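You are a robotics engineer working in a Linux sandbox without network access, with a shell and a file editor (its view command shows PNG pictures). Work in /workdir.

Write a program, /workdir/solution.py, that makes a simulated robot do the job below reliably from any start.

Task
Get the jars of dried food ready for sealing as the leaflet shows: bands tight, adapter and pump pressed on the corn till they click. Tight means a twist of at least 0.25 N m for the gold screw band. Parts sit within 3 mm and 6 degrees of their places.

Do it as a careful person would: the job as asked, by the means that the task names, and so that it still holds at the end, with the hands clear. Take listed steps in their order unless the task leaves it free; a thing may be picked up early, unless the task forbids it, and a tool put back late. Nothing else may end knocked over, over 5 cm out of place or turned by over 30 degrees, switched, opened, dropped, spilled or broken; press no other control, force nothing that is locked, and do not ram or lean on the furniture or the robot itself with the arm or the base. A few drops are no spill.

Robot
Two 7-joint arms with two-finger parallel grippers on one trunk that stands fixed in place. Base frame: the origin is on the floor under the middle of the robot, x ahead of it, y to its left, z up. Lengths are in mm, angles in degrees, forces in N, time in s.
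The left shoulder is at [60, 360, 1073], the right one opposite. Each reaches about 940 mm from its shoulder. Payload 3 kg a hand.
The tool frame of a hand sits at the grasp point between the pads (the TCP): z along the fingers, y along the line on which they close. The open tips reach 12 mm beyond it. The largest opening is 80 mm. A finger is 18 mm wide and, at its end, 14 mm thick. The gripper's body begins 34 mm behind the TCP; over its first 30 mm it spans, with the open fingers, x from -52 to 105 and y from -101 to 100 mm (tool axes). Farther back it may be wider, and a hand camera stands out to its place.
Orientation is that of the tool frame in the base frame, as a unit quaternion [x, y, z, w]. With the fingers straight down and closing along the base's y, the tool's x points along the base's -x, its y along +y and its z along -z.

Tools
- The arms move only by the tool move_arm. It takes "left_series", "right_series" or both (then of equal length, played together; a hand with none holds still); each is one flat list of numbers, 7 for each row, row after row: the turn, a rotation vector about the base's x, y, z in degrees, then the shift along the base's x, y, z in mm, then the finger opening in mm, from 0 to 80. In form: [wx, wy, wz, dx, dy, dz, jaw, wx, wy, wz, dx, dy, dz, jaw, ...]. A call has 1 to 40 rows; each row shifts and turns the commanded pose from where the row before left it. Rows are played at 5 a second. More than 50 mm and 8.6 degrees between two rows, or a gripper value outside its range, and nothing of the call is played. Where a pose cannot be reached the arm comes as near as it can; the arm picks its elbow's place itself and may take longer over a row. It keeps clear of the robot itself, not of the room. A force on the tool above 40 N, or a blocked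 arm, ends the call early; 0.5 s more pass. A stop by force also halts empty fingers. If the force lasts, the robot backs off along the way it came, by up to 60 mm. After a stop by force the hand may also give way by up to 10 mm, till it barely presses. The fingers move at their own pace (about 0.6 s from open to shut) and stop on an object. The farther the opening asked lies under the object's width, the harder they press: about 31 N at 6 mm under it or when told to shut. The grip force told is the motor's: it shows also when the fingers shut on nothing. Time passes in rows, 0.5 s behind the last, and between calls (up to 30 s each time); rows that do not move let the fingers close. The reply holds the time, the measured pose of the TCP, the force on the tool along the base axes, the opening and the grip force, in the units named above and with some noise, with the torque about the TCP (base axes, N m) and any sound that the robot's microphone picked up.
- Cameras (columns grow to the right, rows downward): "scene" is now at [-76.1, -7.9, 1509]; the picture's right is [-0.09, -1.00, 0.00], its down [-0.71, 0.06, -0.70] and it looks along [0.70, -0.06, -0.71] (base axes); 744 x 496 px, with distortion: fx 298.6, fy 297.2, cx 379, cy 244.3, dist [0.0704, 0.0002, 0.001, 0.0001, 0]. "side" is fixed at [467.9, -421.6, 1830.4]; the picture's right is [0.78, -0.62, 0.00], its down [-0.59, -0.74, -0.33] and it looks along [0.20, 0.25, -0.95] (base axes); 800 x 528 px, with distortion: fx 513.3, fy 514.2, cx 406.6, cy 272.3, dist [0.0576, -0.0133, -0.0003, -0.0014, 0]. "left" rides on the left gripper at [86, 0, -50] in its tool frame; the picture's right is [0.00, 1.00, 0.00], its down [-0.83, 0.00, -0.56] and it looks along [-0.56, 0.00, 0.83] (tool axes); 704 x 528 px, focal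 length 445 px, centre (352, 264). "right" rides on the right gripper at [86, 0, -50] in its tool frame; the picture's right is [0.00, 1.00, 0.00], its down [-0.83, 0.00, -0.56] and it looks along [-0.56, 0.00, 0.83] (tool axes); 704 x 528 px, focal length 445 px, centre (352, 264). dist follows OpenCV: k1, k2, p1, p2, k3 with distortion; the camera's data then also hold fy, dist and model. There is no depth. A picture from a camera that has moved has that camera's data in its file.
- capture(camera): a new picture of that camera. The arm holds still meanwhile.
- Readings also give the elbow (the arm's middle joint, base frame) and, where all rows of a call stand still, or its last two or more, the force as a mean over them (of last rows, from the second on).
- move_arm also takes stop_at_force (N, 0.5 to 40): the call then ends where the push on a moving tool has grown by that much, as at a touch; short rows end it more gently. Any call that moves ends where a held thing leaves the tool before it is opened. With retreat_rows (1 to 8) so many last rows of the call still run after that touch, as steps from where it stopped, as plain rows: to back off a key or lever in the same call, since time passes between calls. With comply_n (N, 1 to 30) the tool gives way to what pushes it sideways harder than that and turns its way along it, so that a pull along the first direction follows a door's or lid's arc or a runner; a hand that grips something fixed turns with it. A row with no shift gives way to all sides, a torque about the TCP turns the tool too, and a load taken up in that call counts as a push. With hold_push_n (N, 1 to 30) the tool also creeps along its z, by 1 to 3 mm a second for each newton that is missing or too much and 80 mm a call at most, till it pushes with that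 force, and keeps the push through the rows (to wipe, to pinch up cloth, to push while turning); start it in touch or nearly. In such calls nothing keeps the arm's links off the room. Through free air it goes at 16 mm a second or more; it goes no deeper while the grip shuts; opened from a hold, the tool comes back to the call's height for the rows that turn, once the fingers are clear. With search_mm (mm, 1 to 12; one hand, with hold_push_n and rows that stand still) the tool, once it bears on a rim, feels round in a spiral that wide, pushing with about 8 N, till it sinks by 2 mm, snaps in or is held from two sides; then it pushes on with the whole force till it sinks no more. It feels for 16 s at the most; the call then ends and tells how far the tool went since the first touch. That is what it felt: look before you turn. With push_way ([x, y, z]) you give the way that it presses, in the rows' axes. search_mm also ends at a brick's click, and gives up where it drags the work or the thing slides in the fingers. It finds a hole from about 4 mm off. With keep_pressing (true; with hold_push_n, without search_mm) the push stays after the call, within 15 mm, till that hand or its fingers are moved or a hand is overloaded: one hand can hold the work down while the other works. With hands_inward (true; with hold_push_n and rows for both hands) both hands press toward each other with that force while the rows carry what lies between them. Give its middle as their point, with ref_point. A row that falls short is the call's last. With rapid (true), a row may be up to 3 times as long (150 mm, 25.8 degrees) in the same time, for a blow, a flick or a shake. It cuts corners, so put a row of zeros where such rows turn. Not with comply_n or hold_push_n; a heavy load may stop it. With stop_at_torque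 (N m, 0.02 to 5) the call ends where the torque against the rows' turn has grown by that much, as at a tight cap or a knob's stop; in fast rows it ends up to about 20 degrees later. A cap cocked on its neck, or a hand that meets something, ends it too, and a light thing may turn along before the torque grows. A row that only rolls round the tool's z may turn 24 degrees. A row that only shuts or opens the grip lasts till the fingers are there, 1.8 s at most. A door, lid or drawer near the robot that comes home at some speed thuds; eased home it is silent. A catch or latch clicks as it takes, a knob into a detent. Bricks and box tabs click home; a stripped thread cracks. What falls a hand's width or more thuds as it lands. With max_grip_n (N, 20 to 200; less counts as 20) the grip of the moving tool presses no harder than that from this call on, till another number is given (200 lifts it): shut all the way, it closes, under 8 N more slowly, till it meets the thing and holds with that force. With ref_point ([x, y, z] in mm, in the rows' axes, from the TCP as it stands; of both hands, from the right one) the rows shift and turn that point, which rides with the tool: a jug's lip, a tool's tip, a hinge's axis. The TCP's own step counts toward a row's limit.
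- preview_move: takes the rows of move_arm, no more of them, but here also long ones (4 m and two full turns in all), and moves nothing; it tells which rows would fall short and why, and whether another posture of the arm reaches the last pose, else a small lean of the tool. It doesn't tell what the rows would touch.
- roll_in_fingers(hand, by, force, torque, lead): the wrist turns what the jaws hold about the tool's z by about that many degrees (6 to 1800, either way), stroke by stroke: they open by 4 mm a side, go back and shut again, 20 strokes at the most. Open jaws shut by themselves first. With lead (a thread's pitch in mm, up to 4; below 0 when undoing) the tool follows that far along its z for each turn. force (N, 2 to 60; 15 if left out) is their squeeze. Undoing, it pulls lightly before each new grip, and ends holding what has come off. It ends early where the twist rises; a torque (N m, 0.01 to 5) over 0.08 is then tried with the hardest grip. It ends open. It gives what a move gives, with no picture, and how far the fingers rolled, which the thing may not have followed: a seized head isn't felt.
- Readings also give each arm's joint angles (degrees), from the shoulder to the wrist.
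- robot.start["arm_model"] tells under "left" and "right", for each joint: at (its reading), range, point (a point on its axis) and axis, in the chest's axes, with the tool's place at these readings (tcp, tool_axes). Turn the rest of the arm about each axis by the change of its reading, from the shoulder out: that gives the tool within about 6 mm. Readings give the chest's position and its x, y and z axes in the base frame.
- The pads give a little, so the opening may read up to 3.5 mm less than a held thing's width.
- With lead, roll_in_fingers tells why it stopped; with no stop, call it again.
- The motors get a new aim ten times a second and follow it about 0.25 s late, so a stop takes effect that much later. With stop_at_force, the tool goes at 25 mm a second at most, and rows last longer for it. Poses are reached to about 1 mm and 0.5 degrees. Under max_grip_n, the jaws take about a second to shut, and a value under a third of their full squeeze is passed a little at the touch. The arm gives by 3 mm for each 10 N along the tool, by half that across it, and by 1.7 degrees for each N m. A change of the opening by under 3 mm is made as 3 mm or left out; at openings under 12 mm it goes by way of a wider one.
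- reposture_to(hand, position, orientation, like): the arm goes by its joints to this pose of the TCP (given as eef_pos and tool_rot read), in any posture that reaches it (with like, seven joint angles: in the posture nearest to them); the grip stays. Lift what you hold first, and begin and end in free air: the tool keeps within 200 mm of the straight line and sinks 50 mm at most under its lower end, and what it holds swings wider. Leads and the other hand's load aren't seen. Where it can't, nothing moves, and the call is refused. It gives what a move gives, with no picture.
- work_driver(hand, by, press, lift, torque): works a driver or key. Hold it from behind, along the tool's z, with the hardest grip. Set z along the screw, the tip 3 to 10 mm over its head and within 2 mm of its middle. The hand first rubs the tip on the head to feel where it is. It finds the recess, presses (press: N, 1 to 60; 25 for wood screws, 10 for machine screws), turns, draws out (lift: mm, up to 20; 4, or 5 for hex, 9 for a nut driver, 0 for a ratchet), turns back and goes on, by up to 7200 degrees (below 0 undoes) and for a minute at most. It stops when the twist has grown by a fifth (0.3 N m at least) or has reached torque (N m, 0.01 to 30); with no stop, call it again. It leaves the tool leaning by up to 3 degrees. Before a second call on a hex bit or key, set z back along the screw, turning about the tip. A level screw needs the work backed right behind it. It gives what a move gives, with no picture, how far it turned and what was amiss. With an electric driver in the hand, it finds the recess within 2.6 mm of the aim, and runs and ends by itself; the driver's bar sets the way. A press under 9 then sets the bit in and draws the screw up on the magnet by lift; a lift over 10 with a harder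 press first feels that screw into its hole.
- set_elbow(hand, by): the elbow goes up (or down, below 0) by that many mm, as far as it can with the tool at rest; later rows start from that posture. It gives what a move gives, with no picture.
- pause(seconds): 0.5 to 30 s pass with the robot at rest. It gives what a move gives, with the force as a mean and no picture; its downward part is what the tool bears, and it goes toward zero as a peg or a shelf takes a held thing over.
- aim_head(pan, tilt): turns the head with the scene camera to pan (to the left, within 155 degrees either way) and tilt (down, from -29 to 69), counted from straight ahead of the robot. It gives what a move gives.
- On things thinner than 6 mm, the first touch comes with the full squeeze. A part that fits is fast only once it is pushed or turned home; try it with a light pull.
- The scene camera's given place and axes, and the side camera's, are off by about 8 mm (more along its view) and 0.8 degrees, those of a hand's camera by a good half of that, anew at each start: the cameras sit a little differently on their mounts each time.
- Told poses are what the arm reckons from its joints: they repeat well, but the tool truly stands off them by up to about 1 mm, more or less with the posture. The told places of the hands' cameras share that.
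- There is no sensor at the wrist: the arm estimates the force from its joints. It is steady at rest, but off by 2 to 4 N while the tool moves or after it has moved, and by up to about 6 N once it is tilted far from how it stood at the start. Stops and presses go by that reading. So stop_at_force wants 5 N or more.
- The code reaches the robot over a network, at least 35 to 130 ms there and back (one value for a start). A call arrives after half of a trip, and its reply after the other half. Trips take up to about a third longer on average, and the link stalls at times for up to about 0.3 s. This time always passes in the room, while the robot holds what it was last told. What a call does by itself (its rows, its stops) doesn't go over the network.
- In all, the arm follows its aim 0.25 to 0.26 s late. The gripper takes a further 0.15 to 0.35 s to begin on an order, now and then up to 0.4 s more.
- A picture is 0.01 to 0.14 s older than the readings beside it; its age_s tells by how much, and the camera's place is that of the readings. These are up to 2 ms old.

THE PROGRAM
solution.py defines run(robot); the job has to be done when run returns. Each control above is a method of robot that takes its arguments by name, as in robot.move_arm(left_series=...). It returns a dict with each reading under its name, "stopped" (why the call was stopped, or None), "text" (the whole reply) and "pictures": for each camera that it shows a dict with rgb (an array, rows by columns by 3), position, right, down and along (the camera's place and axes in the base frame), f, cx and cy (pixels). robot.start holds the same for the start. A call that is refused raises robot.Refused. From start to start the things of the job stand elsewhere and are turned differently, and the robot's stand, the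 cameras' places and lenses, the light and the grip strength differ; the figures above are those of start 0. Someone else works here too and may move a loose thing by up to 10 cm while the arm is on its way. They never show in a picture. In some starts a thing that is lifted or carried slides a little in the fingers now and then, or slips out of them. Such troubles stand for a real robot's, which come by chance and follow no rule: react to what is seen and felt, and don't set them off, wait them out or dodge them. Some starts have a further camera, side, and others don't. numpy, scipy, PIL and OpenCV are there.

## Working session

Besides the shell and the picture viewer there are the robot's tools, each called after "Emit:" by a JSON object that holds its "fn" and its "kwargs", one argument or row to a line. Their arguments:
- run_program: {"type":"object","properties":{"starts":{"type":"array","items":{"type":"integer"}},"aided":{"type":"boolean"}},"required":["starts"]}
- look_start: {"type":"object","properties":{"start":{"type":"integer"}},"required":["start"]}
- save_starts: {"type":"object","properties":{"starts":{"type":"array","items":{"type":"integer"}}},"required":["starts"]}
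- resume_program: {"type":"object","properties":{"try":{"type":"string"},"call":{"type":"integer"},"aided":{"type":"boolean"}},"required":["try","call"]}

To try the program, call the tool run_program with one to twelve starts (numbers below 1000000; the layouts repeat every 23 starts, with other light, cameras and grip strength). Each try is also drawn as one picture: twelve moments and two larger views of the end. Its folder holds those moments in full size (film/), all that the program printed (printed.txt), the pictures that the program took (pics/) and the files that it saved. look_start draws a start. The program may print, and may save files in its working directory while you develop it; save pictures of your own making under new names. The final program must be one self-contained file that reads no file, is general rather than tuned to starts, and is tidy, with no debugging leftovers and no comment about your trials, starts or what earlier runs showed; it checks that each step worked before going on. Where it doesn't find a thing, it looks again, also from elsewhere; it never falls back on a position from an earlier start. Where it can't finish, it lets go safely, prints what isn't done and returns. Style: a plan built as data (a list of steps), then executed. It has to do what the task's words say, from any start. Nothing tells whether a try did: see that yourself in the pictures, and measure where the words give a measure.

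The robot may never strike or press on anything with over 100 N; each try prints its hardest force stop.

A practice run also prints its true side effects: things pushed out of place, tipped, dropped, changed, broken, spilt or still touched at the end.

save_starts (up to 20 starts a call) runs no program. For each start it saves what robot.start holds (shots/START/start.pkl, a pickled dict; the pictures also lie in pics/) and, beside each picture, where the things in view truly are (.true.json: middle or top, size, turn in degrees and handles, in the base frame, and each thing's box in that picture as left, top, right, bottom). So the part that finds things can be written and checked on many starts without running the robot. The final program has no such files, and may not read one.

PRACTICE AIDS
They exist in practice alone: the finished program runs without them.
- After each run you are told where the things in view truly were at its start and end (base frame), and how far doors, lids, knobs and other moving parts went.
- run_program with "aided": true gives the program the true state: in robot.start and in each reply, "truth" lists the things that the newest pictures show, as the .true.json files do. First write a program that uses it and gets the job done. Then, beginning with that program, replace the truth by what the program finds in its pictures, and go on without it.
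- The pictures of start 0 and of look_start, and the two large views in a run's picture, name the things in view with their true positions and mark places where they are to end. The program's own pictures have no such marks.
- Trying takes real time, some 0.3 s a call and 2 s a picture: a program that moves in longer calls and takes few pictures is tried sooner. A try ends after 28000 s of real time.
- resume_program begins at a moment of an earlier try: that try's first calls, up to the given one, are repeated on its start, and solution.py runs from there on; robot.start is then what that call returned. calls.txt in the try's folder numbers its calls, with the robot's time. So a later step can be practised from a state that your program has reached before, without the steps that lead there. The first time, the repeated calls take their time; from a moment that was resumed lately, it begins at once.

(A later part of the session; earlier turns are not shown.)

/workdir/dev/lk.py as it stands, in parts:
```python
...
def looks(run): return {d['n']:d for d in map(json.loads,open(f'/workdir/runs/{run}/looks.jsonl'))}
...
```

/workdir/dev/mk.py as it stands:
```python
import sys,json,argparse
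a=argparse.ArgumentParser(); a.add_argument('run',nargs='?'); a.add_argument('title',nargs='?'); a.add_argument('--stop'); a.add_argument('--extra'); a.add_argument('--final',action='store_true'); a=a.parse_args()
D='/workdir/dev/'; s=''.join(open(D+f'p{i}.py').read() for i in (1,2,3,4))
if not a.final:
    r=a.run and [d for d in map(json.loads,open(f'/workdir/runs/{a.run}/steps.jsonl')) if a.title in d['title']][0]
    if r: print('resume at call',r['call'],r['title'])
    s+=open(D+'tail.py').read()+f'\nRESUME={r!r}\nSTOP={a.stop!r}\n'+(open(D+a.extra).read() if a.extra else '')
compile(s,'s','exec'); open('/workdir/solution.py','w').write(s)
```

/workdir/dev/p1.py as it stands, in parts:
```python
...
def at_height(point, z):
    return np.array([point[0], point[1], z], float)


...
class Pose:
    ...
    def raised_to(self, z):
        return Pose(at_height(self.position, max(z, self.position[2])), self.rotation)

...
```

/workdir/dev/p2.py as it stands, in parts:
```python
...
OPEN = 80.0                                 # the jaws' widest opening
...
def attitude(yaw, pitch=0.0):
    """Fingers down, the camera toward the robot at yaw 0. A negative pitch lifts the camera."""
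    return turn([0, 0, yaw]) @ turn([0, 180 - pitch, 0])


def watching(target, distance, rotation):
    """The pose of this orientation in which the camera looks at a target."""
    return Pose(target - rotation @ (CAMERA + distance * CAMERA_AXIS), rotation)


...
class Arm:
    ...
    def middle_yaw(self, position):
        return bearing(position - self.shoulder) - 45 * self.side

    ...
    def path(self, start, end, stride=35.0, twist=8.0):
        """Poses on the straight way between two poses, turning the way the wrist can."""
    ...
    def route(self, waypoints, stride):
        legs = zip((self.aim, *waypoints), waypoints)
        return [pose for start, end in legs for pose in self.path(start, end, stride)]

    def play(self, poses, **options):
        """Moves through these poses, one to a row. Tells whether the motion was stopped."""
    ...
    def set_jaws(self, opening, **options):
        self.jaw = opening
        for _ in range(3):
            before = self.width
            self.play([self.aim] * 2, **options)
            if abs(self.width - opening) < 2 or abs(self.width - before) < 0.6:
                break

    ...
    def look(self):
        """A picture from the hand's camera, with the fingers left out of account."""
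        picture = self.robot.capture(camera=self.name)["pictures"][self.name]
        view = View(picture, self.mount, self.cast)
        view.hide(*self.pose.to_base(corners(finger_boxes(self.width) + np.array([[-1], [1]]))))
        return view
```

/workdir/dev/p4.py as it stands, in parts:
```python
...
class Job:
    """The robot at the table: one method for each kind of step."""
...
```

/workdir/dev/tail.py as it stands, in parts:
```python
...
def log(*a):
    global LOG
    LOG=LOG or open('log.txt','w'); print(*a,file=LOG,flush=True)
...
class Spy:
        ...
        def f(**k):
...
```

Emit:
{"fn": "run_program", "kwargs": {
  "starts": [125,127,0,5],
  "aided": true
}}

```text
start 125: the program ran to its end; ended at 1448 s after 836 calls; force stops 0; side effects: none; picture: runs/063_start125/film.png
truly, at the start (base frame, mm): jar holder middle [765.0, -158.0, 758.0], turned -89.0 degrees; jar of dried corn middle [643.0, 39.0, 793.0], turned -88.0 degrees; oxygen absorber middle [594.0, 263.0, 752.0], turned -60.0 degrees; gold jar lid middle [634.0, -361.0, 758.0], turned -93.0 degrees; jar of dried peas middle [639.0, 139.0, 793.0], turned -88.0 degrees; oxygen absorber middle [694.0, 247.0, 752.0], turned -88.0 degrees; gold jar lid middle [629.0, -461.0, 758.0], turned -93.0 degrees; jar of dried carrots middle [747.0, 44.0, 793.0], turned -88.0 degrees; oxygen absorber middle [781.0, 276.0, 752.0], turned -103.0 degrees; gold jar lid middle [738.0, -366.0, 758.0], turned -93.0 degrees; jar of dried beets middle [743.0, 144.0, 793.0], turned -88.0 degrees; oxygen absorber middle [869.0, 187.0, 752.0], turned -59.0 degrees; gold jar lid middle [733.0, -466.0, 758.0], turned -93.0 degrees; gold screw band middle [624.0, -560.0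, 753.0], turned -93.0 degrees; gold screw band middle [728.0, -566.0, 753.0], turned -93.0 degrees; gold screw band middle [832.0, -571.0, 753.0], turned -93.0 degrees
truly, at the end (base frame, mm): jar holder middle [647.0, -143.0, 758.0], turned -90.0 degrees; jar of dried corn middle [593.0, -200.0, 808.0], turned -68.0 degrees; oxygen absorber middle [594.0, 263.0, 752.0], turned -60.0 degrees; gold jar lid middle [634.0, -361.0, 758.0], turned -93.0 degrees; jar of dried peas middle [594.0, -85.0, 808.0], turned -48.0 degrees; gold jar lid middle [709.0, -86.0, 857.0], turned -73.0 degrees; jar of dried carrots middle [709.0, -86.0, 808.0], turned -168.0 degrees; oxygen absorber middle [709.0, -85.0, 835.0], turned -60.0 degrees; gold jar lid middle [709.0, -200.0, 857.0], turned -154.0 degrees; jar of dried beets middle [709.0, -200.0, 808.0], turned 122.0 degrees; oxygen absorber middle [709.0, -200.0, 835.0], turned -93.0 degrees; gold jar lid middle [594.0, -85.0, 857.0], turned -4.0 degrees; gold screw band middle [624.0, -560.0, 753.0], turned -93.0 degrees; gold screw band middle [594.0, -85.0, 852.0], turned 59.0 degrees; gold screw band middle [832.0, -571.0, 753.0], turned -93.0 degrees; teal jar adapter middle [855.0, -408.0, 769.0], turned 41.0 degrees
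screw a band on the peas: the right arm fell short
screw a band on the peas: the right arm fell short
screw a band on the peas: the right arm fell short
screw a band on the peas: the right arm fell short
Not done: screw a band on the peas; screw a band on the carrots; screw a band on the beets

start 127: the program ran to its end; ended at 849 s after 430 calls; force stops 0; side effects: none; picture: runs/063_start127/film.png
truly, at the start (base frame, mm): jar holder middle [757.0, -74.0, 758.0], turned -177.0 degrees; jar of dried corn middle [592.0, 140.0, 793.0], turned -91.0 degrees; oxygen absorber middle [568.0, 320.0, 752.0], turned -123.0 degrees; gold jar lid middle [593.0, -268.0, 758.0], turned -91.0 degrees; jar of dried peas middle [593.0, 240.0, 793.0], turned -91.0 degrees; oxygen absorber middle [654.0, 344.0, 752.0], turned -91.0 degrees; gold jar lid middle [590.0, -368.0, 758.0], turned -91.0 degrees; jar of dried carrots middle [696.0, 138.0, 793.0], turned -91.0 degrees; oxygen absorber middle [716.0, 359.0, 752.0], turned -13.0 degrees; gold jar lid middle [697.0, -271.0, 758.0], turned -91.0 degrees; jar of dried beets middle [697.0, 238.0, 793.0], turned -91.0 degrees; oxygen absorber middle [784.0, 254.0, 752.0], turned -96.0 degrees; gold jar lid middle [694.0, -371.0, 758.0], turned -91.0 degrees; gold screw band middle [588.0, -468.0, 753.0], turned -91.0 degrees; gold screw band middle [692.0, -471.0, 753.0], turned -91.0 degrees; gold screw band middle [809.0, -395.0, 753.0], turned -20.0 degrees
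truly, at the end (base frame, mm): jar holder middle [706.0, -64.0, 758.0], turned -179.0 degrees; jar of dried corn middle [647.0, -11.0, 808.0], turned -111.0 degrees; oxygen absorber middle [764.0, -124.0, 835.0], turned 16.0 degrees; gold jar lid middle [593.0, -268.0, 758.0], turned -91.0 degrees; jar of dried peas middle [763.0, -8.0, 808.0], turned -119.0 degrees; oxygen absorber middle [651.0, -125.0, 835.0], turned -10.0 degrees; gold jar lid middle [765.0, -124.0, 857.0], turned -72.0 degrees; jar of dried carrots middle [765.0, -124.0, 808.0], turned -51.0 degrees; oxygen absorber middle [716.0, 359.0, 752.0], turned -13.0 degrees; gold jar lid middle [651.0, -125.0, 857.0], turned -162.0 degrees; jar of dried beets middle [651.0, -125.0, 808.0], turned -161.0 degrees; oxygen absorber middle [764.0, -8.0, 835.0], turned -26.0 degrees; gold jar lid middle [763.0, -8.0, 857.0], turned 61.0 degrees; gold screw band middle [588.0, -468.0, 753.0], turned -91.0 degrees; gold screw band middle [763.0, -8.0, 852.0], turned 133.0 degrees; gold screw band middle [809.0, -395.0, 753.0], turned -20.0 degrees
screw a band on the peas: the right arm fell short
screw a band on the peas: the right arm fell short
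screw a band on the peas: the right arm fell short
screw a band on the peas: the right arm fell short
Not done: screw a band on the peas; screw a band on the carrots; screw a band on the beets

start 0: the program ran to its end; ended at 1572 s after 859 calls; force stops 0; side effects: none; picture: runs/063_start0/film.png
truly, at the start (base frame, mm): jar holder middle [724.0, -129.0, 758.0], turned -1.0 degrees; jar of dried corn middle [591.0, 85.0, 793.0], turned -90.0 degrees; oxygen absorber middle [580.0, 290.0, 752.0], turned -90.0 degrees; gold jar lid middle [591.0, -325.0, 758.0], turned -90.0 degrees; jar of dried peas middle [571.0, 185.0, 793.0], turned -165.0 degrees; oxygen absorber middle [668.0, 317.0, 752.0], turned -152.0 degrees; gold jar lid middle [591.0, -425.0, 758.0], turned -90.0 degrees; jar of dried carrots middle [695.0, 85.0, 793.0], turned -90.0 degrees; oxygen absorber middle [770.0, 214.0, 752.0], turned 8.0 degrees; gold jar lid middle [695.0, -325.0, 758.0], turned -90.0 degrees; jar of dried beets middle [695.0, 185.0, 793.0], turned -90.0 degrees; oxygen absorber middle [884.0, 197.0, 748.0], turned -153.0 degrees; gold jar lid middle [695.0, -425.0, 758.0], turned -90.0 degrees; gold screw band middle [591.0, -525.0, 753.0], turned -90.0 degrees; gold screw band middle [695.0, -525.0, 753.0], turned -90.0 degrees; gold screw band middle [801.0, -437.0, 753.0], turned -80.0 degrees
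truly, at the end (base frame, mm): jar holder middle [680.0, -110.0, 758.0], turned -2.0 degrees; jar of dried corn middle [735.0, -167.0, 808.0], turned -83.0 degrees; oxygen absorber middle [627.0, -47.0, 835.0], turned -78.0 degrees; gold jar lid middle [591.0, -325.0, 758.0], turned -90.0 degrees; jar of dried peas middle [620.0, -162.0, 808.0], turned -100.0 degrees; oxygen absorber middle [740.0, -51.0, 835.0], turned -112.0 degrees; gold jar lid middle [626.0, -47.0, 857.0], turned -25.0 degrees; jar of dried carrots middle [626.0, -47.0, 808.0], turned -54.0 degrees; oxygen absorber middle [620.0, -162.0, 835.0], turned 104.0 degrees; gold jar lid middle [740.0, -51.0, 857.0], turned -170.0 degrees; jar of dried beets middle [740.0, -51.0, 808.0], turned -171.0 degrees; oxygen absorber middle [884.0, 197.0, 748.0], turned -153.0 degrees; gold jar lid middle [620.0, -162.0, 857.0], turned 53.0 degrees; gold screw band middle [591.0, -525.0, 753.0], turned -90.0 degrees; gold screw band middle [620.0, -162.0, 852.0], turned 110.0 degrees; gold screw band middle [626.0, -47.0, 852.0], turned 49.0 degrees
screw a band on the peas: the right arm fell short
screw a band on the peas: the right arm fell short
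screw a band on the carrots: the right arm fell short
screw a band on the carrots: the right arm fell short
screw a band on the carrots: the right arm fell short
screw a band on the carrots: the right arm fell short
Not done: screw a band on the carrots; screw a band on the beets

start 5: the program ran to its end; ended at 994 s after 536 calls; force stops 0; side effects: none; picture: runs/063_start5/film.png
truly, at the start (base frame, mm): jar holder middle [742.0, 28.0, 758.0], turned -97.0 degrees; jar of dried corn middle [641.0, 235.0, 793.0], turned -90.0 degrees; oxygen absorber middle [557.0, 457.0, 748.0], turned 50.0 degrees; gold jar lid middle [612.0, -177.0, 758.0], turned -89.0 degrees; jar of dried peas middle [641.0, 335.0, 793.0], turned -90.0 degrees; oxygen absorber middle [658.0, 426.0, 752.0], turned 124.0 degrees; gold jar lid middle [613.0, -277.0, 758.0], turned -89.0 degrees; jar of dried carrots middle [745.0, 235.0, 793.0], turned -90.0 degrees; oxygen absorber middle [760.0, 425.0, 752.0], turned 8.0 degrees; gold jar lid middle [716.0, -176.0, 758.0], turned -89.0 degrees; jar of dried beets middle [745.0, 335.0, 793.0], turned -90.0 degrees; oxygen absorber middle [848.0, 407.0, 752.0], turned 83.0 degrees; gold jar lid middle [717.0, -276.0, 758.0], turned -89.0 degrees; gold screw band middle [596.0, -377.0, 753.0], turned -119.0 degrees; gold screw band middle [718.0, -376.0, 753.0], turned -89.0 degrees; gold screw band middle [822.0, -374.0, 753.0], turned -89.0 degrees
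truly, at the end (base frame, mm): jar holder middle [649.0, 20.0, 758.0], turned -97.0 degrees; jar of dried corn middle [589.0, -30.0, 808.0], turned -130.0 degrees; oxygen absorber middle [703.0, -43.0, 835.0], turned 0.0 degrees; gold jar lid middle [612.0, -177.0, 758.0], turned -89.0 degrees; jar of dried peas middle [603.0, 84.0, 808.0], turned -162.0 degrees; oxygen absorber middle [716.0, 70.0, 835.0], turned 134.0 degrees; gold jar lid middle [717.0, 70.0, 857.0], turned 10.0 degrees; jar of dried carrots middle [717.0, 71.0, 808.0], turned -80.0 degrees; oxygen absorber middle [602.0, 84.0, 835.0], turned -94.0 degrees; gold jar lid middle [703.0, -43.0, 857.0], turned -120.0 degrees; jar of dried beets middle [703.0, -43.0, 808.0], turned 170.0 degrees; oxygen absorber middle [848.0, 407.0, 752.0], turned 84.0 degrees; gold jar lid middle [603.0, 84.0, 857.0], turned -126.0 degrees; gold screw band middle [596.0, -377.0, 753.0], turned -119.0 degrees; gold screw band middle [603.0, 84.0, 852.0], turned -52.0 degrees; gold screw band middle [822.0, -374.0, 753.0], turned -89.0 degrees
stand the peas in the holder: the jaws shut to 0 mm instead of 65 mm
screw a band on the peas: the right arm fell short
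screw a band on the peas: the right arm fell short
screw a band on the peas: the right arm fell short
screw a band on the peas: the right arm fell short
Not done: screw a band on the peas; screw a band on the carrots; screw a band on the beets
```

```bash
cd /workdir/dev; grep -B12 -m2 "TROUBLE" ../runs/063_start127/log.txt | grep -v LOOK | cut -c1-170; cat > tw.py <<'EOF'
import json,glob,sys,numpy as np
np.set_printoptions(precision=1,suppress=True,linewidth=200)
R=[dict(json.loads(l),run=f.split('/')[-2]) for p in sys.argv[1:] for f in sorted(glob.glob(f'/workdir/runs/{p}*/exp.jsonl')) for l in open(f)]
def rel(t):
    if not t or not t['ab']: return None
    return complex(t['ab'][0]-t['jar'][0],t['ab'][1]-t['jar'][1])
def dr(a,b):
    x,y=rel(a),rel(b)
    if x is None or y is None: return np.nan
    return y-x*np.exp(1j*np.radians(b['yaw']-a['yaw']))
def dy(a,b):
    if rel(a) is None or rel(b) is None: return np.nan
    return ((b['aby']-b['yaw'])-(a['aby']-a['yaw'])+180)%360-180
if __name__=='__main__':
  for r in R:
    P=r['ph']; t=[p['t'] for p in P]; F=[np.array(p['F']) for p in P]
    print(r['run'][9:],r['food'][:3],r['force'],'u%.2f o%5.2f b%.2f'%(r['up'],r['osh'],r['bsh']),'S' if r['stopped'] else '','F',*[' '.join('%d'%v for v in f.round())+' |' for f in F[2:]],'tilt',*[x and x['tilt'] for x in t[1:]],'d',*['%.0f'%abs(dr(a,b)) for a,b in zip(t,t[1:])],'tot %.1f'%abs(dr(t[0],t[-1])),'yaw',*['%.0f'%dy(a,b) for a,b in zip(t,t[1:])])
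EOF
python tw.py 063 | wc -l;  python tw.py 063 | sed 's/None/-/g; s/\.0 / /g' | head -60
```

```text
 #235 475s r move2 [761.8  -8.4 853.7] F [0 0 0] Tz -0.11 w 80.0 j3 9 ey -231 
 #236 476s r move4 [762.4  -8.5 913.6] F [ 0  0 -2] Tz -0.14 w 80.0 j3 10 ey -234 
   band band [763.   -7.4 851.5] tilt 0.0@57 e0.81 c0.11 err [ 0.   0.6 -0.5]
 #238 478s r move4 [762.8  -7.4 920.3] F [ 0  0 -2] Tz -0.14 w 80.0 j3 14 ey -238 
 #239 482s r move15 stop_at_force=8 [763.   -7.4 856.1] F [ 0  0 -1] Tz 0.00 w 80.0 j3 13 ey -236 
 #240 483s r move2 max_grip_n=200 [762.9  -7.2 856.1] F [ 0  0 -1] Tz 0.00 w 71.9 j3 13 ey -237 
 #241 484s r move2 max_grip_n=200 [762.9  -7.2 856.1] F [ 0  0 -1] Tz -0.01 w 71.9 j3 13 ey -237 
 #242 488s r move16 hold_push_n=24 stop_at_torque=0.75 [760.2  -9.7 854.6] F [ 9  7 25] Tz 0.50 w 71.8 j3 9 ey -235 
 #243 489s r move3 [762.2  -8.2 853.8] F [-7 -3 28] Tz 0.14 w 71.8 j3 9 ey -232 
 #244 491s r move2 [762.3  -8.1 853.8] F [1 0 0] Tz -0.05 w 80.0 j3 9 ey -232 
 #245 493s r move4 [760.2  -9.1 899.6] F [ 1  1 -2] Tz -0.10 w 80.0 j3 9 ey -234 
   !! TROUBLE the right arm fell short
--
 #283 590s r move2 [761.8  -8.1 854.9] F [1 0 0] Tz -0.16 w 80.0 j3 8 ey -231 
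 #284 592s r move4 [762.   -8.5 912.3] F [ 1  0 -2] Tz -0.12 w 80.0 j3 9 ey -234 
   band band [762.5  -7.2 851.5] tilt 0.0@57 e0.74 c0.11 err [ 0.5  0.8 -0.5]
 #286 593s r move4 [761.9  -7.3 921.2] F [ 1  0 -2] Tz -0.09 w 80.0 j3 13 ey -239 
 #287 597s r move15 stop_at_force=8 [762.1  -7.  856.7] F [0 1 1] Tz -0.07 w 80.0 j3 12 ey -235 
 #288 599s r move2 max_grip_n=200 [762.2  -7.  856.9] F [0 1 1] Tz -0.07 w 70.7 j3 12 ey -235 
 #289 600s r move2 max_grip_n=200 [762.2  -7.  856.9] F [0 1 1] Tz -0.08 w 70.7 j3 12 ey -235 
 #290 604s r move16 hold_push_n=24 stop_at_torque=0.75 [759.5  -9.6 856.8] F [ 8  6 24] Tz 0.40 w 70.6 j3 8 ey -234 
 #291 605s r move3 [761.8  -8.  856.1] F [ 1 -2 27] Tz -0.05 w 70.6 j3 8 ey -232 
 #292 606s r move2 [762.3  -8.  855.5] F [1 0 0] Tz -0.17 w 80.0 j3 8 ey -232 
 #293 608s r move4 [758.4 -11.2 901.7] F [ 1  0 -1] Tz -0.13 w 80.0 j3 8 ey -236 
   !! TROUBLE the right arm fell short
70
0 pea 24 u0.50 o 0.85 b0.85  F -10 -5 24 | 2 4 -1 | 1 0 -1 | tilt 0 3 1 0 d 1 1 1 1 tot 1 yaw 0 0 1 -1
0 pea 24 u0.50 o 0.85 b0.85  F -11 -4 23 | 0 0 -1 | 0 0 -1 | tilt 0 4 1 0 d 1 2 1 0 tot 0.8 yaw 0 0 0 0
0 pea 24 u0.00 o 0.16 b0.72  F -11 -4 24 | -6 1 21 | -1 0 0 | tilt 0 2 0 0 d 0 1 1 1 tot 0.7 yaw 0 -1 1 0
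0 pea 24 u0.25 o 0.13 b0.71  F -8 -4 22 | 0 2 9 | 0 0 0 | tilt 0 3 1 0 d 0 1 1 1 tot 1.5 yaw 0 0 0 0
0 pea 8 u0.50 o 0.85 b0.00  F -2 -2 9 | 0 -1 0 | 0 0 0 | tilt 0 0 0 0 d 0 1 0 0 tot 0.8 yaw 0 0 0 0
0 pea 24 u0.50 o 0.85 b0.85  F -9 -5 25 | 0 1 -1 | 0 1 0 | tilt 0 3 0 0 d 0 1 1 1 tot 0.7 yaw 0 0 0 0
0 pea 24 u0.50 o 0.85 b0.85 S F -3 0 4 | -3 0 4 | 0 1 0 | tilt 0 1 1 0 d 1 1 0 0 tot 0.4 yaw 0 0 0 0
0 pea 24 u0.00 o 0.12 b0.89  F -10 -6 25 | -3 2 21 | 1 2 0 | tilt 0 3 1 0 d 1 2 1 1 tot 0.4 yaw 0 0 1 0
0 pea 24 u0.25 o 0.38 b0.95  F -9 -6 24 | 4 4 7 | 0 1 0 | tilt 0 2 0 0 d 0 1 1 1 tot 0.8 yaw -1 1 0 0
0 pea 8 u0.50 o 0.85 b0.00  F -1 0 9 | 0 1 1 | 0 1 0 | tilt 0 0 0 0 d 0 1 0 0 tot 0.8 yaw 0 0 0 0
0 pea 24 u0.50 o 0.85 b0.85  F -11 -5 26 | 0 2 -1 | 0 2 -1 | tilt 0 3 0 0 d 0 1 1 1 tot 0.9 yaw 0 -1 0 0
0 pea 24 u0.00 o 0.11 b0.69  F -8 -5 22 | -5 0 20 | 1 1 0 | tilt 0 2 0 0 d 0 2 1 0 tot 0.8 yaw 0 1 -1 0
0 pea 24 u0.25 o 0.64 b0.66  F -9 -5 23 | -1 2 8 | 0 1 -1 | tilt 0 2 1 0 d 0 1 1 1 tot 0.2 yaw 0 1 -1 0
0 pea 8 u0.00 o 0.00 b0.00  F 0 -2 7 | 0 -2 7 | 1 0 -1 | tilt 0 0 0 0 d 0 1 0 0 tot 0.9 yaw 0 1 0 -1
0 pea 24 u0.50 o 0.85 b0.85  F -9 -5 23 | 2 1 -1 | 1 2 -1 | tilt 0 2 1 0 d 1 1 1 1 tot 0.7 yaw 0 1 0 -1
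0 pea 24 u0.00 o 0.11 b0.64  F -10 -3 22 | -4 3 20 | 1 3 -1 | tilt 0 2 1 0 d 0 1 1 0 tot 0.2 yaw 0 0 1 0
0 pea 24 u0.25 o-0.14 b0.77  F -9 -6 26 | 4 2 6 | 2 1 0 | tilt 0 2 0 0 d 0 2 2 1 tot 0.8 yaw 0 -1 0 0
0 pea 8 u0.50 o 0.85 b0.00  F 2 0 8 | 1 0 1 | 1 1 -1 | tilt 0 0 0 0 d 1 1 0 1 tot 0.9 yaw 0 1 -1 0
0 pea 24 u0.50 o 0.85 b0.85  F -10 -6 26 | 1 2 -1 | 0 1 0 | tilt 0 3 1 0 d 0 1 1 1 tot 1.5 yaw 0 1 0 0
0 pea 24 u0.00 o 0.10 b0.97  F -9 -6 25 | 4 2 18 | 1 1 -1 | tilt 0 2 0 0 d 0 2 1 1 tot 1.4 yaw 0 0 -1 1
0 pea 24 u0.25 o 0.01 b0.71  F -7 -6 23 | 4 2 8 | 1 0 0 | tilt 0 2 0 0 d 0 1 1 0 tot 0 yaw 0 0 -1 0
0 pea 8 u0.00 o 0.00 b0.00  F 1 0 5 | 1 0 6 | 1 1 0 | tilt 0 0 0 0 d 1 1 0 0 tot 0 yaw 0 1 0 0
0 car 24 u0.50 o 0.85 b0.85  F -16 6 26 | -2 2 1 | 1 0 -1 | tilt 0 1 0 0 d 0 0 1 0 tot 0.7 yaw 0 0 0 0
0 car 24 u0.50 o 0.85 b0.85  F -12 7 25 | -1 4 2 | 0 2 0 | tilt 0 0 0 0 d 0 1 1 0 tot 0.5 yaw 0 0 -1 0
0 car 24 u0.50 o 0.85 b0.85  F -16 4 26 | -3 2 3 | 0 1 -2 | tilt 0 1 0 0 d 1 1 1 0 tot 1 yaw 0 0 -1 0
0 car 24 u0.50 o 0.85 b0.85  F -12 8 23 | -2 3 2 | 1 1 0 | tilt 0 0 0 0 d 0 1 0 0 tot 0.5 yaw 0 0 -1 0
125 pea 24 u0.50 o 0.85 b0.85  F -12 8 22 | 0 1 -1 | 0 0 0 | tilt 0 1 1 0 d 1 2 1 0 tot 1 yaw 0 0 0 -1
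125 pea 24 u0.00 o-0.25 b0.61  F -16 2 26 | -5 0 22 | 2 -1 0 | tilt 0 0 0 0 d 1 1 0 0 tot 0.4 yaw 0 0 1 0
125 pea 24 u0.25 o 0.41 b0.79  F -13 4 24 | -2 0 9 | 0 -1 -1 | tilt 0 0 0 0 d 1 1 1 0 tot 1 yaw 0 0 0 0
125 pea 8 u0.50 o 0.85 b0.00  F -3 -3 9 | -2 -1 1 | 0 0 0 | tilt 0 0 0 0 d 1 1 1 1 tot 1 yaw 0 -1 0 0
125 pea 24 u0.50 o 0.85 b0.85  F -11 4 23 | 1 0 1 | 0 -1 0 | tilt 0 0 0 0 d 0 1 0 0 tot 0.5 yaw 0 1 0 -1
125 pea 24 u0.50 o 0.85 b0.85  F -12 6 25 | -1 2 0 | 0 0 -1 | tilt 0 0 0 0 d 0 0 0 0 tot 0.5 yaw 0 0 -1 0
125 pea 24 u0.00 o 0.08 b0.91  F -13 3 23 | -4 -4 22 | 2 -2 0 | tilt 0 1 0 0 d 0 1 1 1 tot 0.5 yaw 0 1 -1 0
125 pea 24 u0.25 o-0.00 b0.93  F -12 4 25 | 0 -2 10 | 1 0 -2 | tilt 0 1 0 0 d 1 1 0 1 tot 1.5 yaw 0 0 0 0
125 pea 8 u0.50 o 0.85 b0.00  F -1 -2 6 | 0 -1 0 | 0 -1 -1 | tilt 0 0 0 0 d 1 1 1 1 tot 1 yaw 1 0 0 0
125 pea 24 u0.50 o 0.85 b0.85  F -11 8 23 | 2 1 0 | 2 0 -1 | tilt 0 0 0 0 d 1 1 1 0 tot 1.2 yaw 0 0 0 -1
125 pea 24 u0.00 o 0.02 b0.83 S F -3 0 2 | -3 0 2 | 1 0 1 | tilt 0 1 1 0 d 1 0 0 0 tot 1 yaw 0 1 0 0
125 pea 24 u0.25 o-0.05 b0.83  F -17 2 25 | -3 0 9 | 0 -1 0 | tilt 0 1 0 0 d 0 1 1 1 tot 0.6 yaw -1 0 0 0
125 pea 8 u0.00 o 0.00 b0.00  F -1 -2 8 | -1 -2 9 | 0 0 0 | tilt 0 0 0 0 d 0 0 0 0 tot 0.5 yaw 0 0 0 0
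125 pea 24 u0.50 o 0.85 b0.85  F -11 7 24 | -1 -2 1 | 0 -1 0 | tilt 0 0 0 0 d 1 1 0 0 tot 0.6 yaw 0 0 1 0
125 pea 24 u0.50 o 0.85 b0.85  F -15 5 25 | -2 0 1 | 0 0 0 | tilt 0 1 1 0 d 1 1 0 1 tot 1 yaw 0 0 -1 1
125 pea 24 u0.00 o 0.32 b0.88  F -12 5 25 | -3 -1 23 | 1 -1 0 | tilt 0 0 0 0 d 0 1 1 1 tot 0.5 yaw 0 0 0 0
125 pea 24 u0.25 o 0.07 b0.80  F -13 4 23 | -2 1 9 | 1 0 0 | tilt 0 1 0 0 d 0 1 0 1 tot 0.9 yaw 0 0 0 0
125 pea 8 u0.50 o 0.85 b0.00  F -2 -1 7 | 1 -2 0 | 1 -1 0 | tilt 0 0 0 0 d 1 1 0 1 tot 1.7 yaw 0 -1 0 0
125 pea 24 u0.50 o 0.85 b0.85  F -13 2 25 | 1 1 1 | 0 0 0 | tilt 0 0 0 0 d 1 1 0 0 tot 0.5 yaw 0 1 0 0
125 pea 24 u0.00 o-0.35 b0.71  F -11 3 24 | 0 -1 23 | 1 -1 0 | tilt 0 0 0 0 d 0 1 1 0 tot 0.5 yaw 0 0 0 0
125 pea 24 u0.25 o 0.34 b0.69  F -13 7 24 | -5 1 11 | 1 -1 0 | tilt 0 1 0 0 d 1 0 1 1 tot 0.6 yaw 0 0 -1 0
125 pea 8 u0.00 o 0.00 b0.00  F -2 -2 7 | 0 -2 7 | 2 0 -1 | tilt 0 0 0 0 d 1 1 0 0 tot 0.5 yaw 1 0 0 0
125 pea 24 u0.50 o 0.85 b0.85  F -13 5 24 | 0 0 0 | 2 -1 0 | tilt 0 0 0 0 d 1 1 1 0 tot 1 yaw 0 0 -1 0
125 pea 24 u0.00 o 0.37 b0.72  F -13 6 24 | -9 -2 23 | 1 -1 0 | tilt 0 1 0 0 d 0 1 1 0 tot 1.8 yaw 0 1 0 0
125 pea 24 u0.25 o 0.48 b0.61  F -11 4 21 | -4 0 10 | 1 0 0 | tilt 0 0 0 0 d 0 1 0 1 tot 1.6 yaw 0 -1 0 0
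125 pea 8 u0.50 o 0.85 b0.00  F 0 -2 8 | -1 -3 1 | 1 0 0 | tilt 0 0 0 0 d 1 1 1 2 tot 2.5 yaw 0 0 0 1
125 pea 24 u0.50 o 0.85 b0.85  F -17 4 25 | -3 0 0 | 1 0 0 | tilt 0 0 1 0 d 0 1 1 0 tot 0.6 yaw 0 0 0 0
125 pea 24 u0.50 o 0.85 b0.85 S F -2 -1 5 | -2 -1 5 | 2 -1 1 | tilt 0 0 0 0 d 0 0 0 0 tot 0.4 yaw 0 -1 0 0
125 pea 24 u0.00 o 0.17 b0.77  F -14 4 23 | -9 -4 23 | 0 0 0 | tilt 0 1 0 0 d 0 1 1 1 tot 0.8 yaw 0 1 0 0
125 pea 24 u0.25 o-0.05 b0.63  F -12 3 22 | 0 1 10 | 1 -1 1 | tilt 0 0 0 0 d 1 1 1 0 tot 0.2 yaw 0 0 0 0
125 pea 8 u0.50 o 0.85 b0.00  F -1 -4 8 | 1 -2 -3 | 0 -1 0 | tilt 0 0 0 0 d 1 1 0 0 tot 0.9 yaw 0 0 0 0
125 pea 24 u0.50 o 0.85 b0.85  F -12 5 23 | 2 -1 1 | 1 0 0 | tilt 0 1 0 0 d 1 1 0 0 tot 0.7 yaw 0 0 0 0
127 pea 24 u0.50 o 0.85 b0.85  F 7 7 23 | -3 -1 10 | 0 0 0 | tilt 0 1 0 0 d 0 1 1 0 tot 0 yaw 0 0 0 0
127 pea 24 u0.50 o 0.85 b0.85  F 9 8 22 | -4 -3 12 | 1 0 0 | tilt 0 1 0 0 d 1 1 1 0 tot 1 yaw -1 1 0 0
```

```bash
cd /workdir/dev; python tw.py 063 | sed 's/None/-/g; s/\.0 / /g' | tail -10; cat dr.py; ls -d ../runs/0[45]* | sed 's/.*runs.//' | tr '\n' ' '
```

```text
127 pea 24 u0.50 o 0.85 b0.85  F 8 8 21 | -4 -1 8 | 0 1 -1 | tilt 0 1 0 0 d 0 1 1 1 tot 1 yaw 0 0 0 0
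127 pea 24 u0.50 o 0.85 b0.85  F 8 6 24 | -5 -1 10 | 1 0 -1 | tilt 1 1 0 0 d 1 1 0 0 tot 1 yaw 0 1 -1 1
5 pea 24 u0.50 o 0.85 b0.85 S F 0 -2 3 | 0 -2 3 | 1 -1 0 | tilt 0 0 0 0 d 0 1 0 0 tot 1.1 yaw 1 -1 0 0
5 pea 24 u0.00 o-0.10 b0.67 S F -4 -2 2 | -4 -2 2 | 0 -1 -1 | tilt 0 0 0 0 d 0 1 0 1 tot 0.6 yaw 0 0 0 0
5 pea 24 u0.25 o 0.23 b0.84  F -12 2 23 | -4 -3 14 | -1 -2 0 | tilt 0 0 0 0 d 0 1 1 0 tot 0.6 yaw 0 0 0 0
5 pea 8 u0.50 o 0.85 b0.00  F 3 2 8 | 5 2 1 | 1 0 -1 | tilt 0 0 0 0 d 0 0 0 0 tot 0.4 yaw 0 0 0 0
5 pea 24 u0.50 o 0.85 b0.85  F -5 8 25 | 0 2 5 | 0 0 -1 | tilt 0 0 0 0 d 0 1 1 0 tot 1 yaw 0 0 0 0
5 pea 24 u0.50 o 0.85 b0.85  F -9 3 25 | -4 -2 6 | 0 -2 -1 | tilt 0 0 0 0 d 0 1 1 1 tot 0.5 yaw 1 0 -1 0
5 pea 24 u0.50 o 0.85 b0.85  F -13 -2 23 | -6 -3 6 | 0 0 0 | tilt 0 0 1 0 d 1 1 2 1 tot 0.4 yaw 0 0 0 0
5 pea 24 u0.50 o 0.85 b0.85  F -13 2 24 | -3 -2 5 | 2 -1 0 | tilt 0 0 0 0 d 0 1 1 0 tot 1 yaw 0 0 0 0
import json,sys,re,glob,numpy as np,collections
stat=collections.defaultdict(list)
for run in sorted(sum([glob.glob(f'/workdir/runs/{p}*') for p in sys.argv[1:]],[])):
    L=[json.loads(l) for l in open(run+'/looks.jsonl')]; S=[json.loads(l) for l in open(run+'/steps.jsonl')]
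    calls={int(m.group(1)):l for l in open(run+'/log.txt') for m in [re.match(r' #(\d+) ',l)] if m}; last={}
    for d in L:
        for j in d['truth']:
            if 'dried' not in j['name']: continue
            for a in d['truth']:
                e=np.array(a['centre'])-j['centre']; k=j['name'][13:]
                if 'absorber' in a['name'] and np.hypot(*e[:2])<20 and e[2]<40:
                    e=complex(*e[:2])*np.exp(-1j*np.radians(j['yaw']))
                    if k in last:
                        n0,e0=last[k]; acts=[]
                        for n in range(n0,d['n']):
                            t=[s['title'] for s in S if s['call']<n][-1]; c=calls.get(n,'')
                            if 'absorber' in t or not (k in t or (k=='corn' and 'pump' in t)): continue
                            w=t.split()[2]
                            m=re.search(r'hold_push_n=(\d+)',c)
                            if m: acts.append(w+'P'+m.group(1))
                            elif 'force=6' in c and 'TOUCH' in c: acts.append(w+'T')
                        key=' '.join(f'{a}x{min(c,3)}' for a,c in collections.Counter(acts).items())
                        if key: stat[key].append((abs(e-e0),run.split('/')[-1].replace('_start','_')+'#%d'%d['n']))
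                    last[k]=(d['n'],e)
for k,v in sorted(stat.items()): print(k,len(v),'rms %.1f'%np.sqrt(np.mean([x[0]**2 for x in v])),*['%.1f:%s'%x for x in sorted(v)[::-1][:7] if x[0]>1.9])
040_start2 040_start4 041_start11 041_start12 041_start13 041_start14 041_start15 041_start16 042_start12 042_start17 042_start18 042_start19 042_start21 043_start17 043_start18 043_start20 043_start21 043_start4 043_start8 044_start12 044_start19 044_start8 045_start12 045_start17 045_start18 046_start23 046_start24 046_start25 046_start26 046_start27 046_start28 047_start27 048_start29 048_start30 048_start31 048_start32 048_start33 048_start43 048_start44 048_start45 049_start30 049_start32 049_start43 049_start45 050_start30 050_start34 050_start36 050_start37 050_start38 050_start39 050_start42 050_start45 051_start100 051_start101 051_start102 051_start103 051_start104 051_start105 051_start106 051_start107 051_start108 051_start109 051_start110 051_start111 052_start112 052_start113 052_start114 052_start115 052_start116 052_start117 052_start118 052_start119 052_start120 052_start121 052_start122 053_start118 054_start118 055_start118 056_start40 056_start41 056_start49 056_start50 056_start53 056_start54 056_start65 056_start66 057_start123 057_start124 057_start125 057_start126 057_start127 057_start128 057_start129 057_start130 057_start131 057_start132 057_start133 057_start141 058_start131 059_start127 
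```

```bash
cd /workdir/dev; cat > dy.py <<'EOF'
import json,sys,re,glob,numpy as np,collections
stat=collections.defaultdict(list)
for run in sorted(sum([glob.glob(f'/workdir/runs/{p}*/looks.jsonl') for p in sys.argv[1:]],[])):
    run=run[:-12]
    L=[json.loads(l) for l in open(run+'/looks.jsonl')]; S=[json.loads(l) for l in open(run+'/steps.jsonl')]
    calls={int(m.group(1)):l for l in open(run+'/log.txt') for m in [re.match(r' #(\d+) ',l)] if m}; last={}
    for d in L:
        for j in d['truth']:
            if 'dried' not in j['name']: continue
            for a in d['truth']:
                e=np.array(a['centre'])-j['centre']; k=j['name'][13:]
                if 'absorber' in a['name'] and np.hypot(*e[:2])<20 and e[2]<40:
                    e=complex(*e[:2])*np.exp(-1j*np.radians(j['yaw'])); y=a['yaw']-j['yaw']
                    if k in last:
                        n0,e0,y0,j0=last[k]; acts=[]; mine=False
                        for n in range(n0,d['n']):
                            t=[s['title'] for s in S if s['call']<n][-1]; c=calls.get(n,'')
                            if 'absorber' in t and k in t: mine=True
                            if 'absorber' in t or not (k in t or (k=='corn' and 'pump' in t)): continue
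                            w=t.split()[2]
                            m=re.search(r'hold_push_n=(\d+)',c)
                            if m: acts.append(w+'P'+m.group(1)+('S' if 'row ' in c else ''))
                            elif 'force=6' in c and 'TOUCH' in c: acts.append(w+'T')
                        key=' '.join(f'{a}' for a,c in collections.Counter(acts).items()) or 'none'
                        if not mine: stat[key].append((abs(e-e0),(y-y0+180)%360-180,(j['yaw']-j0+180)%360-180,run.split('/')[-1].replace('_start','_')+'#%d'%d['n']))
                    last[k]=(d['n'],e,y,j['yaw'])
for k,v in sorted(stat.items()): print(k,len(v),'rms %.1f'%np.sqrt(np.mean([x[0]**2 for x in v])),'yaw>1:',sum(abs(x[1])>1 for x in v),*['%.1f,y%d,j%d:%s'%x for x in sorted(v)[::-1] if x[0]>2.2 or abs(x[1])>1][:14])
EOF
python dy.py 041 042 043 045 046 048 050 056 063; ls ../runs/060* ../runs/062*; grep -n "hold_push" ../runs/057_start125/calls.txt | cut -c1-20 | tr '\n' ' '
```

```text
adapterP20 4 rms 1.7 yaw>1: 0 2.3,y-1,j1:056_54#375
adapterP20 adapterP25 42 rms 1.4 yaw>1: 1 4.1,y0,j-1:048_32#406 3.0,y-1,j1:043_20#381 2.2,y1,j0:041_13#427 2.2,y1,j-1:056_49#400 0.1,y-2,j3:048_31#367
bandP24 199 rms 0.9 yaw>1: 0 2.3,y0,j-16:043_21#349 2.3,y-1,j-18:043_20#334
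bandP24 bandP24S 1 rms 0.0 yaw>1: 0
bandP24S 9 rms 0.8 yaw>1: 0
bandP8 172 rms 0.8 yaw>1: 0 2.5,y1,j-121:063_125#552 2.2,y0,j-3:041_11#285
bandT 58 rms 0.7 yaw>1: 0
lidT 161 rms 0.5 yaw>1: 0
none 12628 rms 0.1 yaw>1: 0 3.0,y-1,j-11:048_45#309
pumpP12 1 rms 0.0 yaw>1: 0
pumpP20 23 rms 1.0 yaw>1: 0
pumpP20 pumpP25 16 rms 0.8 yaw>1: 0
pumpT 21 rms 0.0 yaw>1: 0
pumpT pumpP12 10 rms 0.0 yaw>1: 0
pumpT pumpP20 1 rms 1.4 yaw>1: 0
pumpT pumpP20 pumpP25 3 rms 0.8 yaw>1: 0
../runs/060_start125:
calls.txt
film
film.png
pics
printed.txt
solution.py

../runs/062_start127:
calls.txt
film
film.png
pics
printed.txt
solution.py
```

```bash
cd /workdir/dev; for r in 058_start131 059_start127 060_start125 061_start131 062_start127; do echo $r; cut -c1-600 ../runs/$r/printed.txt; done; cat peek.py cl.py; head -c 600 ../runs/057_start125/calls.txt; ls ../runs/057_start125
```

```text
058_start131
OFFSET corn [-9. -3.] yaw -76.0 -76.0; OFFSET peas [-1.  1.] yaw -66.0 -76.0; OFFSET carrots [ 0. -1.] yaw 168.0 -159.0; OFFSET beets [ 1. -1.] yaw -24.0 84.0; 
059_start127
OFFSET corn [-1.  1.] yaw -110.0 -164.0; OFFSET peas [0. 0.] yaw 179.0 -85.0; OFFSET carrots [1. 1.] yaw -50.0 169.0; OFFSET beets [0. 0.] yaw -161.0 30.0; 
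060_start125
OFFSET corn [0. 0.] yaw -77.0 -143.0; OFFSET peas [-1. -1.] yaw -154.0 -84.0; OFFSET carrots [1. 1.] yaw -167.0 -159.0; OFFSET beets [0. 0.] yaw 122.0 177.0; 
061_start131
pushed [582.6, -206.0, 886.5] F [0.3, 3.1, 15.2] T [-0.04, -0.01, 0.02] (' corn', [583.0, -205.0, 808.0], 0) ('orber', [574.0, -208.0, 835.0], 0)
eased [581.8, -205.9, 887.1] F [1.3, 0.8, -4.9] T [-0.1, -0.14, 0.0] (' corn', [582.0, -204.0, 808.0], 0) ('orber', [573.0, -207.0, 835.0], 0)
opened [581.9, -205.9, 888.3] F [-0.1, 0.6, -1.2] T [-0.11, -0.03, -0.04] (' corn', [582.0, -204.0, 808.0], 0) ('orber', [573.0, -207.0, 835.0], 0)
062_start127
pushed [755.5, -9.1, 853.5] F [3.6, -0.7, 24.3] T [0.25, 0.54, 0.37] (' peas', [759.0, -6.0, 808.0], 1) (' band', [758.0, -5.0, 852.0], 1)
eased [757.9, -6.2, 853.9] F [-6.0, -6.3, 10.7] T [0.08, 0.55, -0.19] (' peas', [761.0, -3.0, 809.0], 1) (' band', [761.0, -2.0, 852.0], 1) (' band', [761.0, -3.0, 852.0], 1)
opened [757.8, -6.2, 853.9] F [0.9, -0.7, -0.5] T [0.09, 0.05, -0.19] (' peas', [760.0, -4.0, 808.0], 0) (' band', [760.0, -4.0, 852.0], 0)
import numpy as np
def run(robot):
    T={}
    for c in ('right','scene'):
        for t in robot.capture(camera=c).get('truth') or []: T[t['name'],tuple(t['centre'])]=t
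    for j in T.values():
        for a in T.values():
            e=np.subtract(a['centre'],j['centre'])
            if 'dried' in j['name'] and 'absorber' in a['name'] and np.hypot(*e[:2])<20: print('OFFSET',j['name'][13:],e[:2],'yaw',j['yaw'],a['yaw'],end='; ')
import sys,glob,json
def show(run,lo,hi):
    calls=[l.split() for l in open(f'/workdir/runs/{run}/calls.txt') if l[0].isdigit()]
    ps=sorted(glob.glob(f'/workdir/runs/{run}/pics/*t.json')); caps=[c for c in calls if c[3]=='capture']; ps=ps[len(ps)-len(caps):]
    P={c[0]:p for c,p in zip(caps,ps)}; t=0; out=''
    for c in calls:
        if lo<=int(c[0])<=hi:
            if c[3]=='capture':
                j=json.load(open(P[c[0]])); p=[j['position'][i]+150*j['along'][i] for i in range(3)]
                out+=f'\n#{c[0]} {P[c[0]].split("/")[-1][:5]} sees {p[0]:.0f},{p[1]:.0f} z{j["position"][2]:.0f}:'
            else: out+=f' {float(c[1])-t:.1f}'
        t=float(c[1])
    print(run,out)
show(sys.argv[1],int(sys.argv[2]),int(sys.argv[3]))
1 2.9 s move_arm
2 7.8 s move_arm
3 7.9 s capture
4 10.9 s move_arm
5 11.0 s capture
6 13.3 s move_arm
7 19.2 s move_arm
8 19.3 s capture
9 23.6 s move_arm
10 23.7 s capture
11 27.8 s move_arm
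12 27.9 s capture
13 29.8 s move_arm
14 29.9 s capture
15 34.2 s move_arm
16 34.3 s capture
17 38.7 s move_arm
18 38.8 s capture
19 44.1 s move_arm
20 49.2 s move_arm
21 49.3 s capture
22 53.6 s move_arm
23 53.7 s capture
24 58.0 s move_arm
25 58.1 s capture
26 59.8 s move_arm
27 59.9 s capture
28 64.2 s move_arm
29 64.4 s capture
30 68.6 s move_arm
31 68.8 s capture
32 78.8 s move_arm
33 79.0 s capture
calls.txt
film
film.png
pics
printed.txt
solution.py
```

```bash
cd /workdir/dev; head -3 ../runs/060_start125/calls.txt; grep -vc zzz ../runs/060_start125/calls.txt; tail -3 ../runs/060_start125/calls.txt; tail -3 ../runs/059_start127/calls.txt; tail -8 ../runs/062_start127/calls.txt; python cl.py 057_start125 330 470;  python cl.py 057_start127 250 420
```

```text
1 2.9 s move_arm
2 7.8 s move_arm
3 7.9 s capture
309
307 607.8 s capture
308 608.0 s capture
309 608.2 s capture
267 511.3 s capture
268 511.4 s capture
269 511.5 s capture
282 548.0 s capture
283 548.1 s capture
284 549.6 s move_arm
285 549.7 s capture
286 549.7 s capture
287 551.3 s move_arm
288 551.4 s capture
289 551.4 s capture
057_start125 
#330 373_r sees 832,-569 z862: 6.5
#332 375_r sees 670,-179 z1133: 5.4 4.8
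#335 378_l sees 708,47 z1104: 4.0
#337 381_l sees 633,178 z1104: 4.1
#339 383_l sees 769,241 z1103: 2.0
#341 385_l sees 630,182 z1113: 10.8 4.7
#344 388_r sees 750,-333 z1105: 4.1
#346 390_r sees 628,-422 z1105: 4.1
#348 392_r sees 728,-535 z1105: 2.1
#350 394_r sees 610,-474 z1114: 12.2
#352 397_r sees 830,-572 z861: 3.8 2.0 1.0 4.1
#357 402_r sees 730,-180 z971: 1.7 1.2
#360 405_r sees 717,-193 z904: 1.5 1.4
#363 408_r sees 708,-201 z967: 5.2 3.6 2.0 1.0 8.6 1.1 1.4 1.5
#372 418_r sees 707,-199 z972: 4.8 3.7 1.9 1.1 3.8 1.6 1.9 1.5 1.4 1.1 1.3 1.0 3.5
#386 432_r sees 854,-410 z892: 3.7 1.4 1.0 3.8
#391 438_r sees 616,-161 z1007: 2.0 1.3 2.2 1.6 2.3 1.6 1.3 1.4
#400 447_r sees 591,-202 z989: 5.7 4.0
#403 450_l sees 899,107 z903: 3.8 1.4 1.0 4.8
#408 455_l sees 592,-227 z998: 1.4 1.2 1.0 1.3 2.2 1.5 1.6 1.5
#417 465_l sees 590,-198 z1034: 1.1 3.0 1.2
057_start127  1.8 1.8 1.1 1.4
#254 291_r sees 650,-124 z979: 5.1
#256 294_r sees 692,-470 z874: 3.6 1.9 0.9 4.6
#261 299_r sees 747,9 z983: 1.7 1.2
#264 302_r sees 761,-4 z919: 1.4 1.4
#267 305_r sees 762,-4 z983: 2.8 3.6 1.8 1.0 8.5 1.0 1.7 1.4
#276 315_r sees 757,1 z966: 4.7 3.6 1.8 0.9 3.8 1.5 2.0 1.4 1.3 0.9 1.8 0.9 5.8
#290 330_r sees 808,-394 z874: 3.6 1.8 1.0 3.8
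#295 335_r sees 779,-106 z983: 1.7 1.1
#298 338_r sees 765,-120 z918: 1.6 1.5
#301 342_r sees 765,-120 z982: 4.7 3.5 1.7 0.9 8.6 0.9 1.2 1.3
#310 351_r sees 765,-118 z971: 4.7 3.5 2.1 0.9 3.8 1.5 1.8 1.3 1.5 0.9 1.3 1.0 6.3
#324 366_r sees 590,-469 z873: 3.8 1.7 0.9 4.0
#329 372_r sees 663,-109 z982: 1.7 1.3 0.9 1.1 0.9 1.1 0.9 1.0
#338 381_r sees 651,-123 z918: 1.4 1.4
#341 384_r sees 650,-124 z984: 4.9 3.6 1.9 0.9 8.5 1.0 1.3 1.4
#350 394_r sees 650,-122 z971: 4.6 3.7 1.6 1.0 3.8 1.5 1.1 1.4 1.3 1.0 1.5 0.9 3.4
#364 408_r sees 801,-291 z909: 3.6 1.9 0.9 3.8
#369 414_r sees 657,23 z1023: 2.1 1.2 2.1 1.4 2.1 1.5 1.8 1.3
#378 423_r sees 642,-11 z1002: 11.9 3.4 2.3 4.5 1.2 1.3 1.4 5.1
#387 433_l sees 718,121 z1103: 4.0
#389 435_l sees 630,244 z1103: 4.0
#391 437_l sees 759,323 z1102: 2.0
#393 439_l sees 620,264 z1113: 18.6
#395 441_l sees 898,283 z875: 3.6 1.8 1.0 6.3 1.9 1.3 1.4 4.7
#404 451_l sees 581,203 z910: 3.6 1.8 1.0 6.6
#409 456_l sees 654,-64 z941: 1.3 1.1 2.2 1.3 1.4 1.3
#416 463_l sees 645,-13 z959: 3.8 3.2 1.9 4.4
```

```bash
cd /workdir/dev; cat > x11.py <<'EOF'

FOOD='peas'
def run(robot):
    global SPY,JOB
    SPY=Spy(robot); JOB=job=Job(SPY); arm=job.right; T={}
    for c in ('right','scene'):
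        for t in robot.capture(camera=c).get('truth') or []: T[t['name'],tuple(t['centre'])]=t
    for j in T.values():
        for a in T.values():
            e=np.subtract(a['centre'],j['centre'])
            if 'dried' in j['name'] and 'absorber' in a['name'] and np.hypot(*e[:2])<20: print('OFFSET',j['name'][13:],e[:2],'yaw',j['yaw'],a['yaw'],end='; ')
    j=[t for t in T.values() if t['name'].endswith('dried '+FOOD)][0]; c=np.array(j['centre']); print(j['centre'],j['yaw'],j['tilt'])
    arm.set_jaws(OPEN); arm.play(arm.path(arm.aim,arm.aim.raised_to(940)))
    for roll in (-10,80):
        p=watching(at_height(c,832),210,attitude(arm.middle_yaw(c)+roll-45,32))
        arm.play(arm.route([p.raised_to(950),p],35)); arm.look()
EOF
python mk.py --extra x11.py
```

```text
(no output)
```

Emit:
{"fn": "resume_program", "kwargs": {
  "try": "057_start127",
  "call": 276,
  "aided": true
}}

```text
start 127: the program ran to its end; ended at 544 s after 8 calls; force stops 0; side effects: none; picture: runs/064_start127/film.png
truly, at the start (base frame, mm): jar holder middle [757.0, -74.0, 758.0], turned -177.0 degrees; jar of dried corn middle [592.0, 140.0, 793.0], turned -91.0 degrees; oxygen absorber middle [568.0, 320.0, 752.0], turned -123.0 degrees; gold jar lid middle [593.0, -268.0, 758.0], turned -91.0 degrees; jar of dried peas middle [593.0, 240.0, 793.0], turned -91.0 degrees; oxygen absorber middle [654.0, 344.0, 752.0], turned -91.0 degrees; gold jar lid middle [590.0, -368.0, 758.0], turned -91.0 degrees; jar of dried carrots middle [696.0, 138.0, 793.0], turned -91.0 degrees; oxygen absorber middle [716.0, 359.0, 752.0], turned -13.0 degrees; gold jar lid middle [697.0, -271.0, 758.0], turned -91.0 degrees; jar of dried beets middle [697.0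, 238.0, 793.0], turned -91.0 degrees; oxygen absorber middle [784.0, 254.0, 752.0], turned -96.0 degrees; gold jar lid middle [694.0, -371.0, 758.0], turned -91.0 degrees; gold screw band middle [588.0, -468.0, 753.0], turned -91.0 degrees; gold screw band middle [692.0, -471.0, 753.0], turned -91.0 degrees; gold screw band middle [809.0, -395.0, 753.0], turned -20.0 degrees
truly, at the end (base frame, mm): jar holder middle [704.0, -61.0, 758.0], turned -178.0 degrees; jar of dried corn middle [645.0, -9.0, 808.0], turned -110.0 degrees; gold jar lid middle [650.0, -124.0, 857.0], turned -91.0 degrees; jar of dried peas middle [759.0, -4.0, 808.0], turned 177.0 degrees; gold jar lid middle [645.0, -9.0, 857.0], turned -71.0 degrees; jar of dried carrots middle [764.0, -121.0, 808.0], turned -50.0 degrees; gold jar lid middle [765.0, -120.0, 857.0], turned -161.0 degrees; jar of dried beets middle [650.0, -124.0, 808.0], turned -161.0 degrees; gold jar lid middle [759.0, -4.0, 857.0], turned -5.0 degrees; gold screw band middle [588.0, -468.0, 753.0], turned -91.0 degrees; gold screw band middle [759.0, -4.0, 852.0], turned 77.0 degrees; gold screw band middle [809.0, -395.0, 753.0], turned -20.0 degrees; teal jar adapter middle [800.0, -288.0, 769.0], turned -91.0 degrees; cordless vacuum pump middle [898.0, 312.0, 760.0], turned -2.0 degrees; jar sealing leaflet middle [1017.0, -299.0, 873.0], turned -92.0 degrees; pump cradle middle [801.0, 187.0, 753.0], turned -91.0 degrees
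[759.0, -4.0, 808.0] 177.0 0
```

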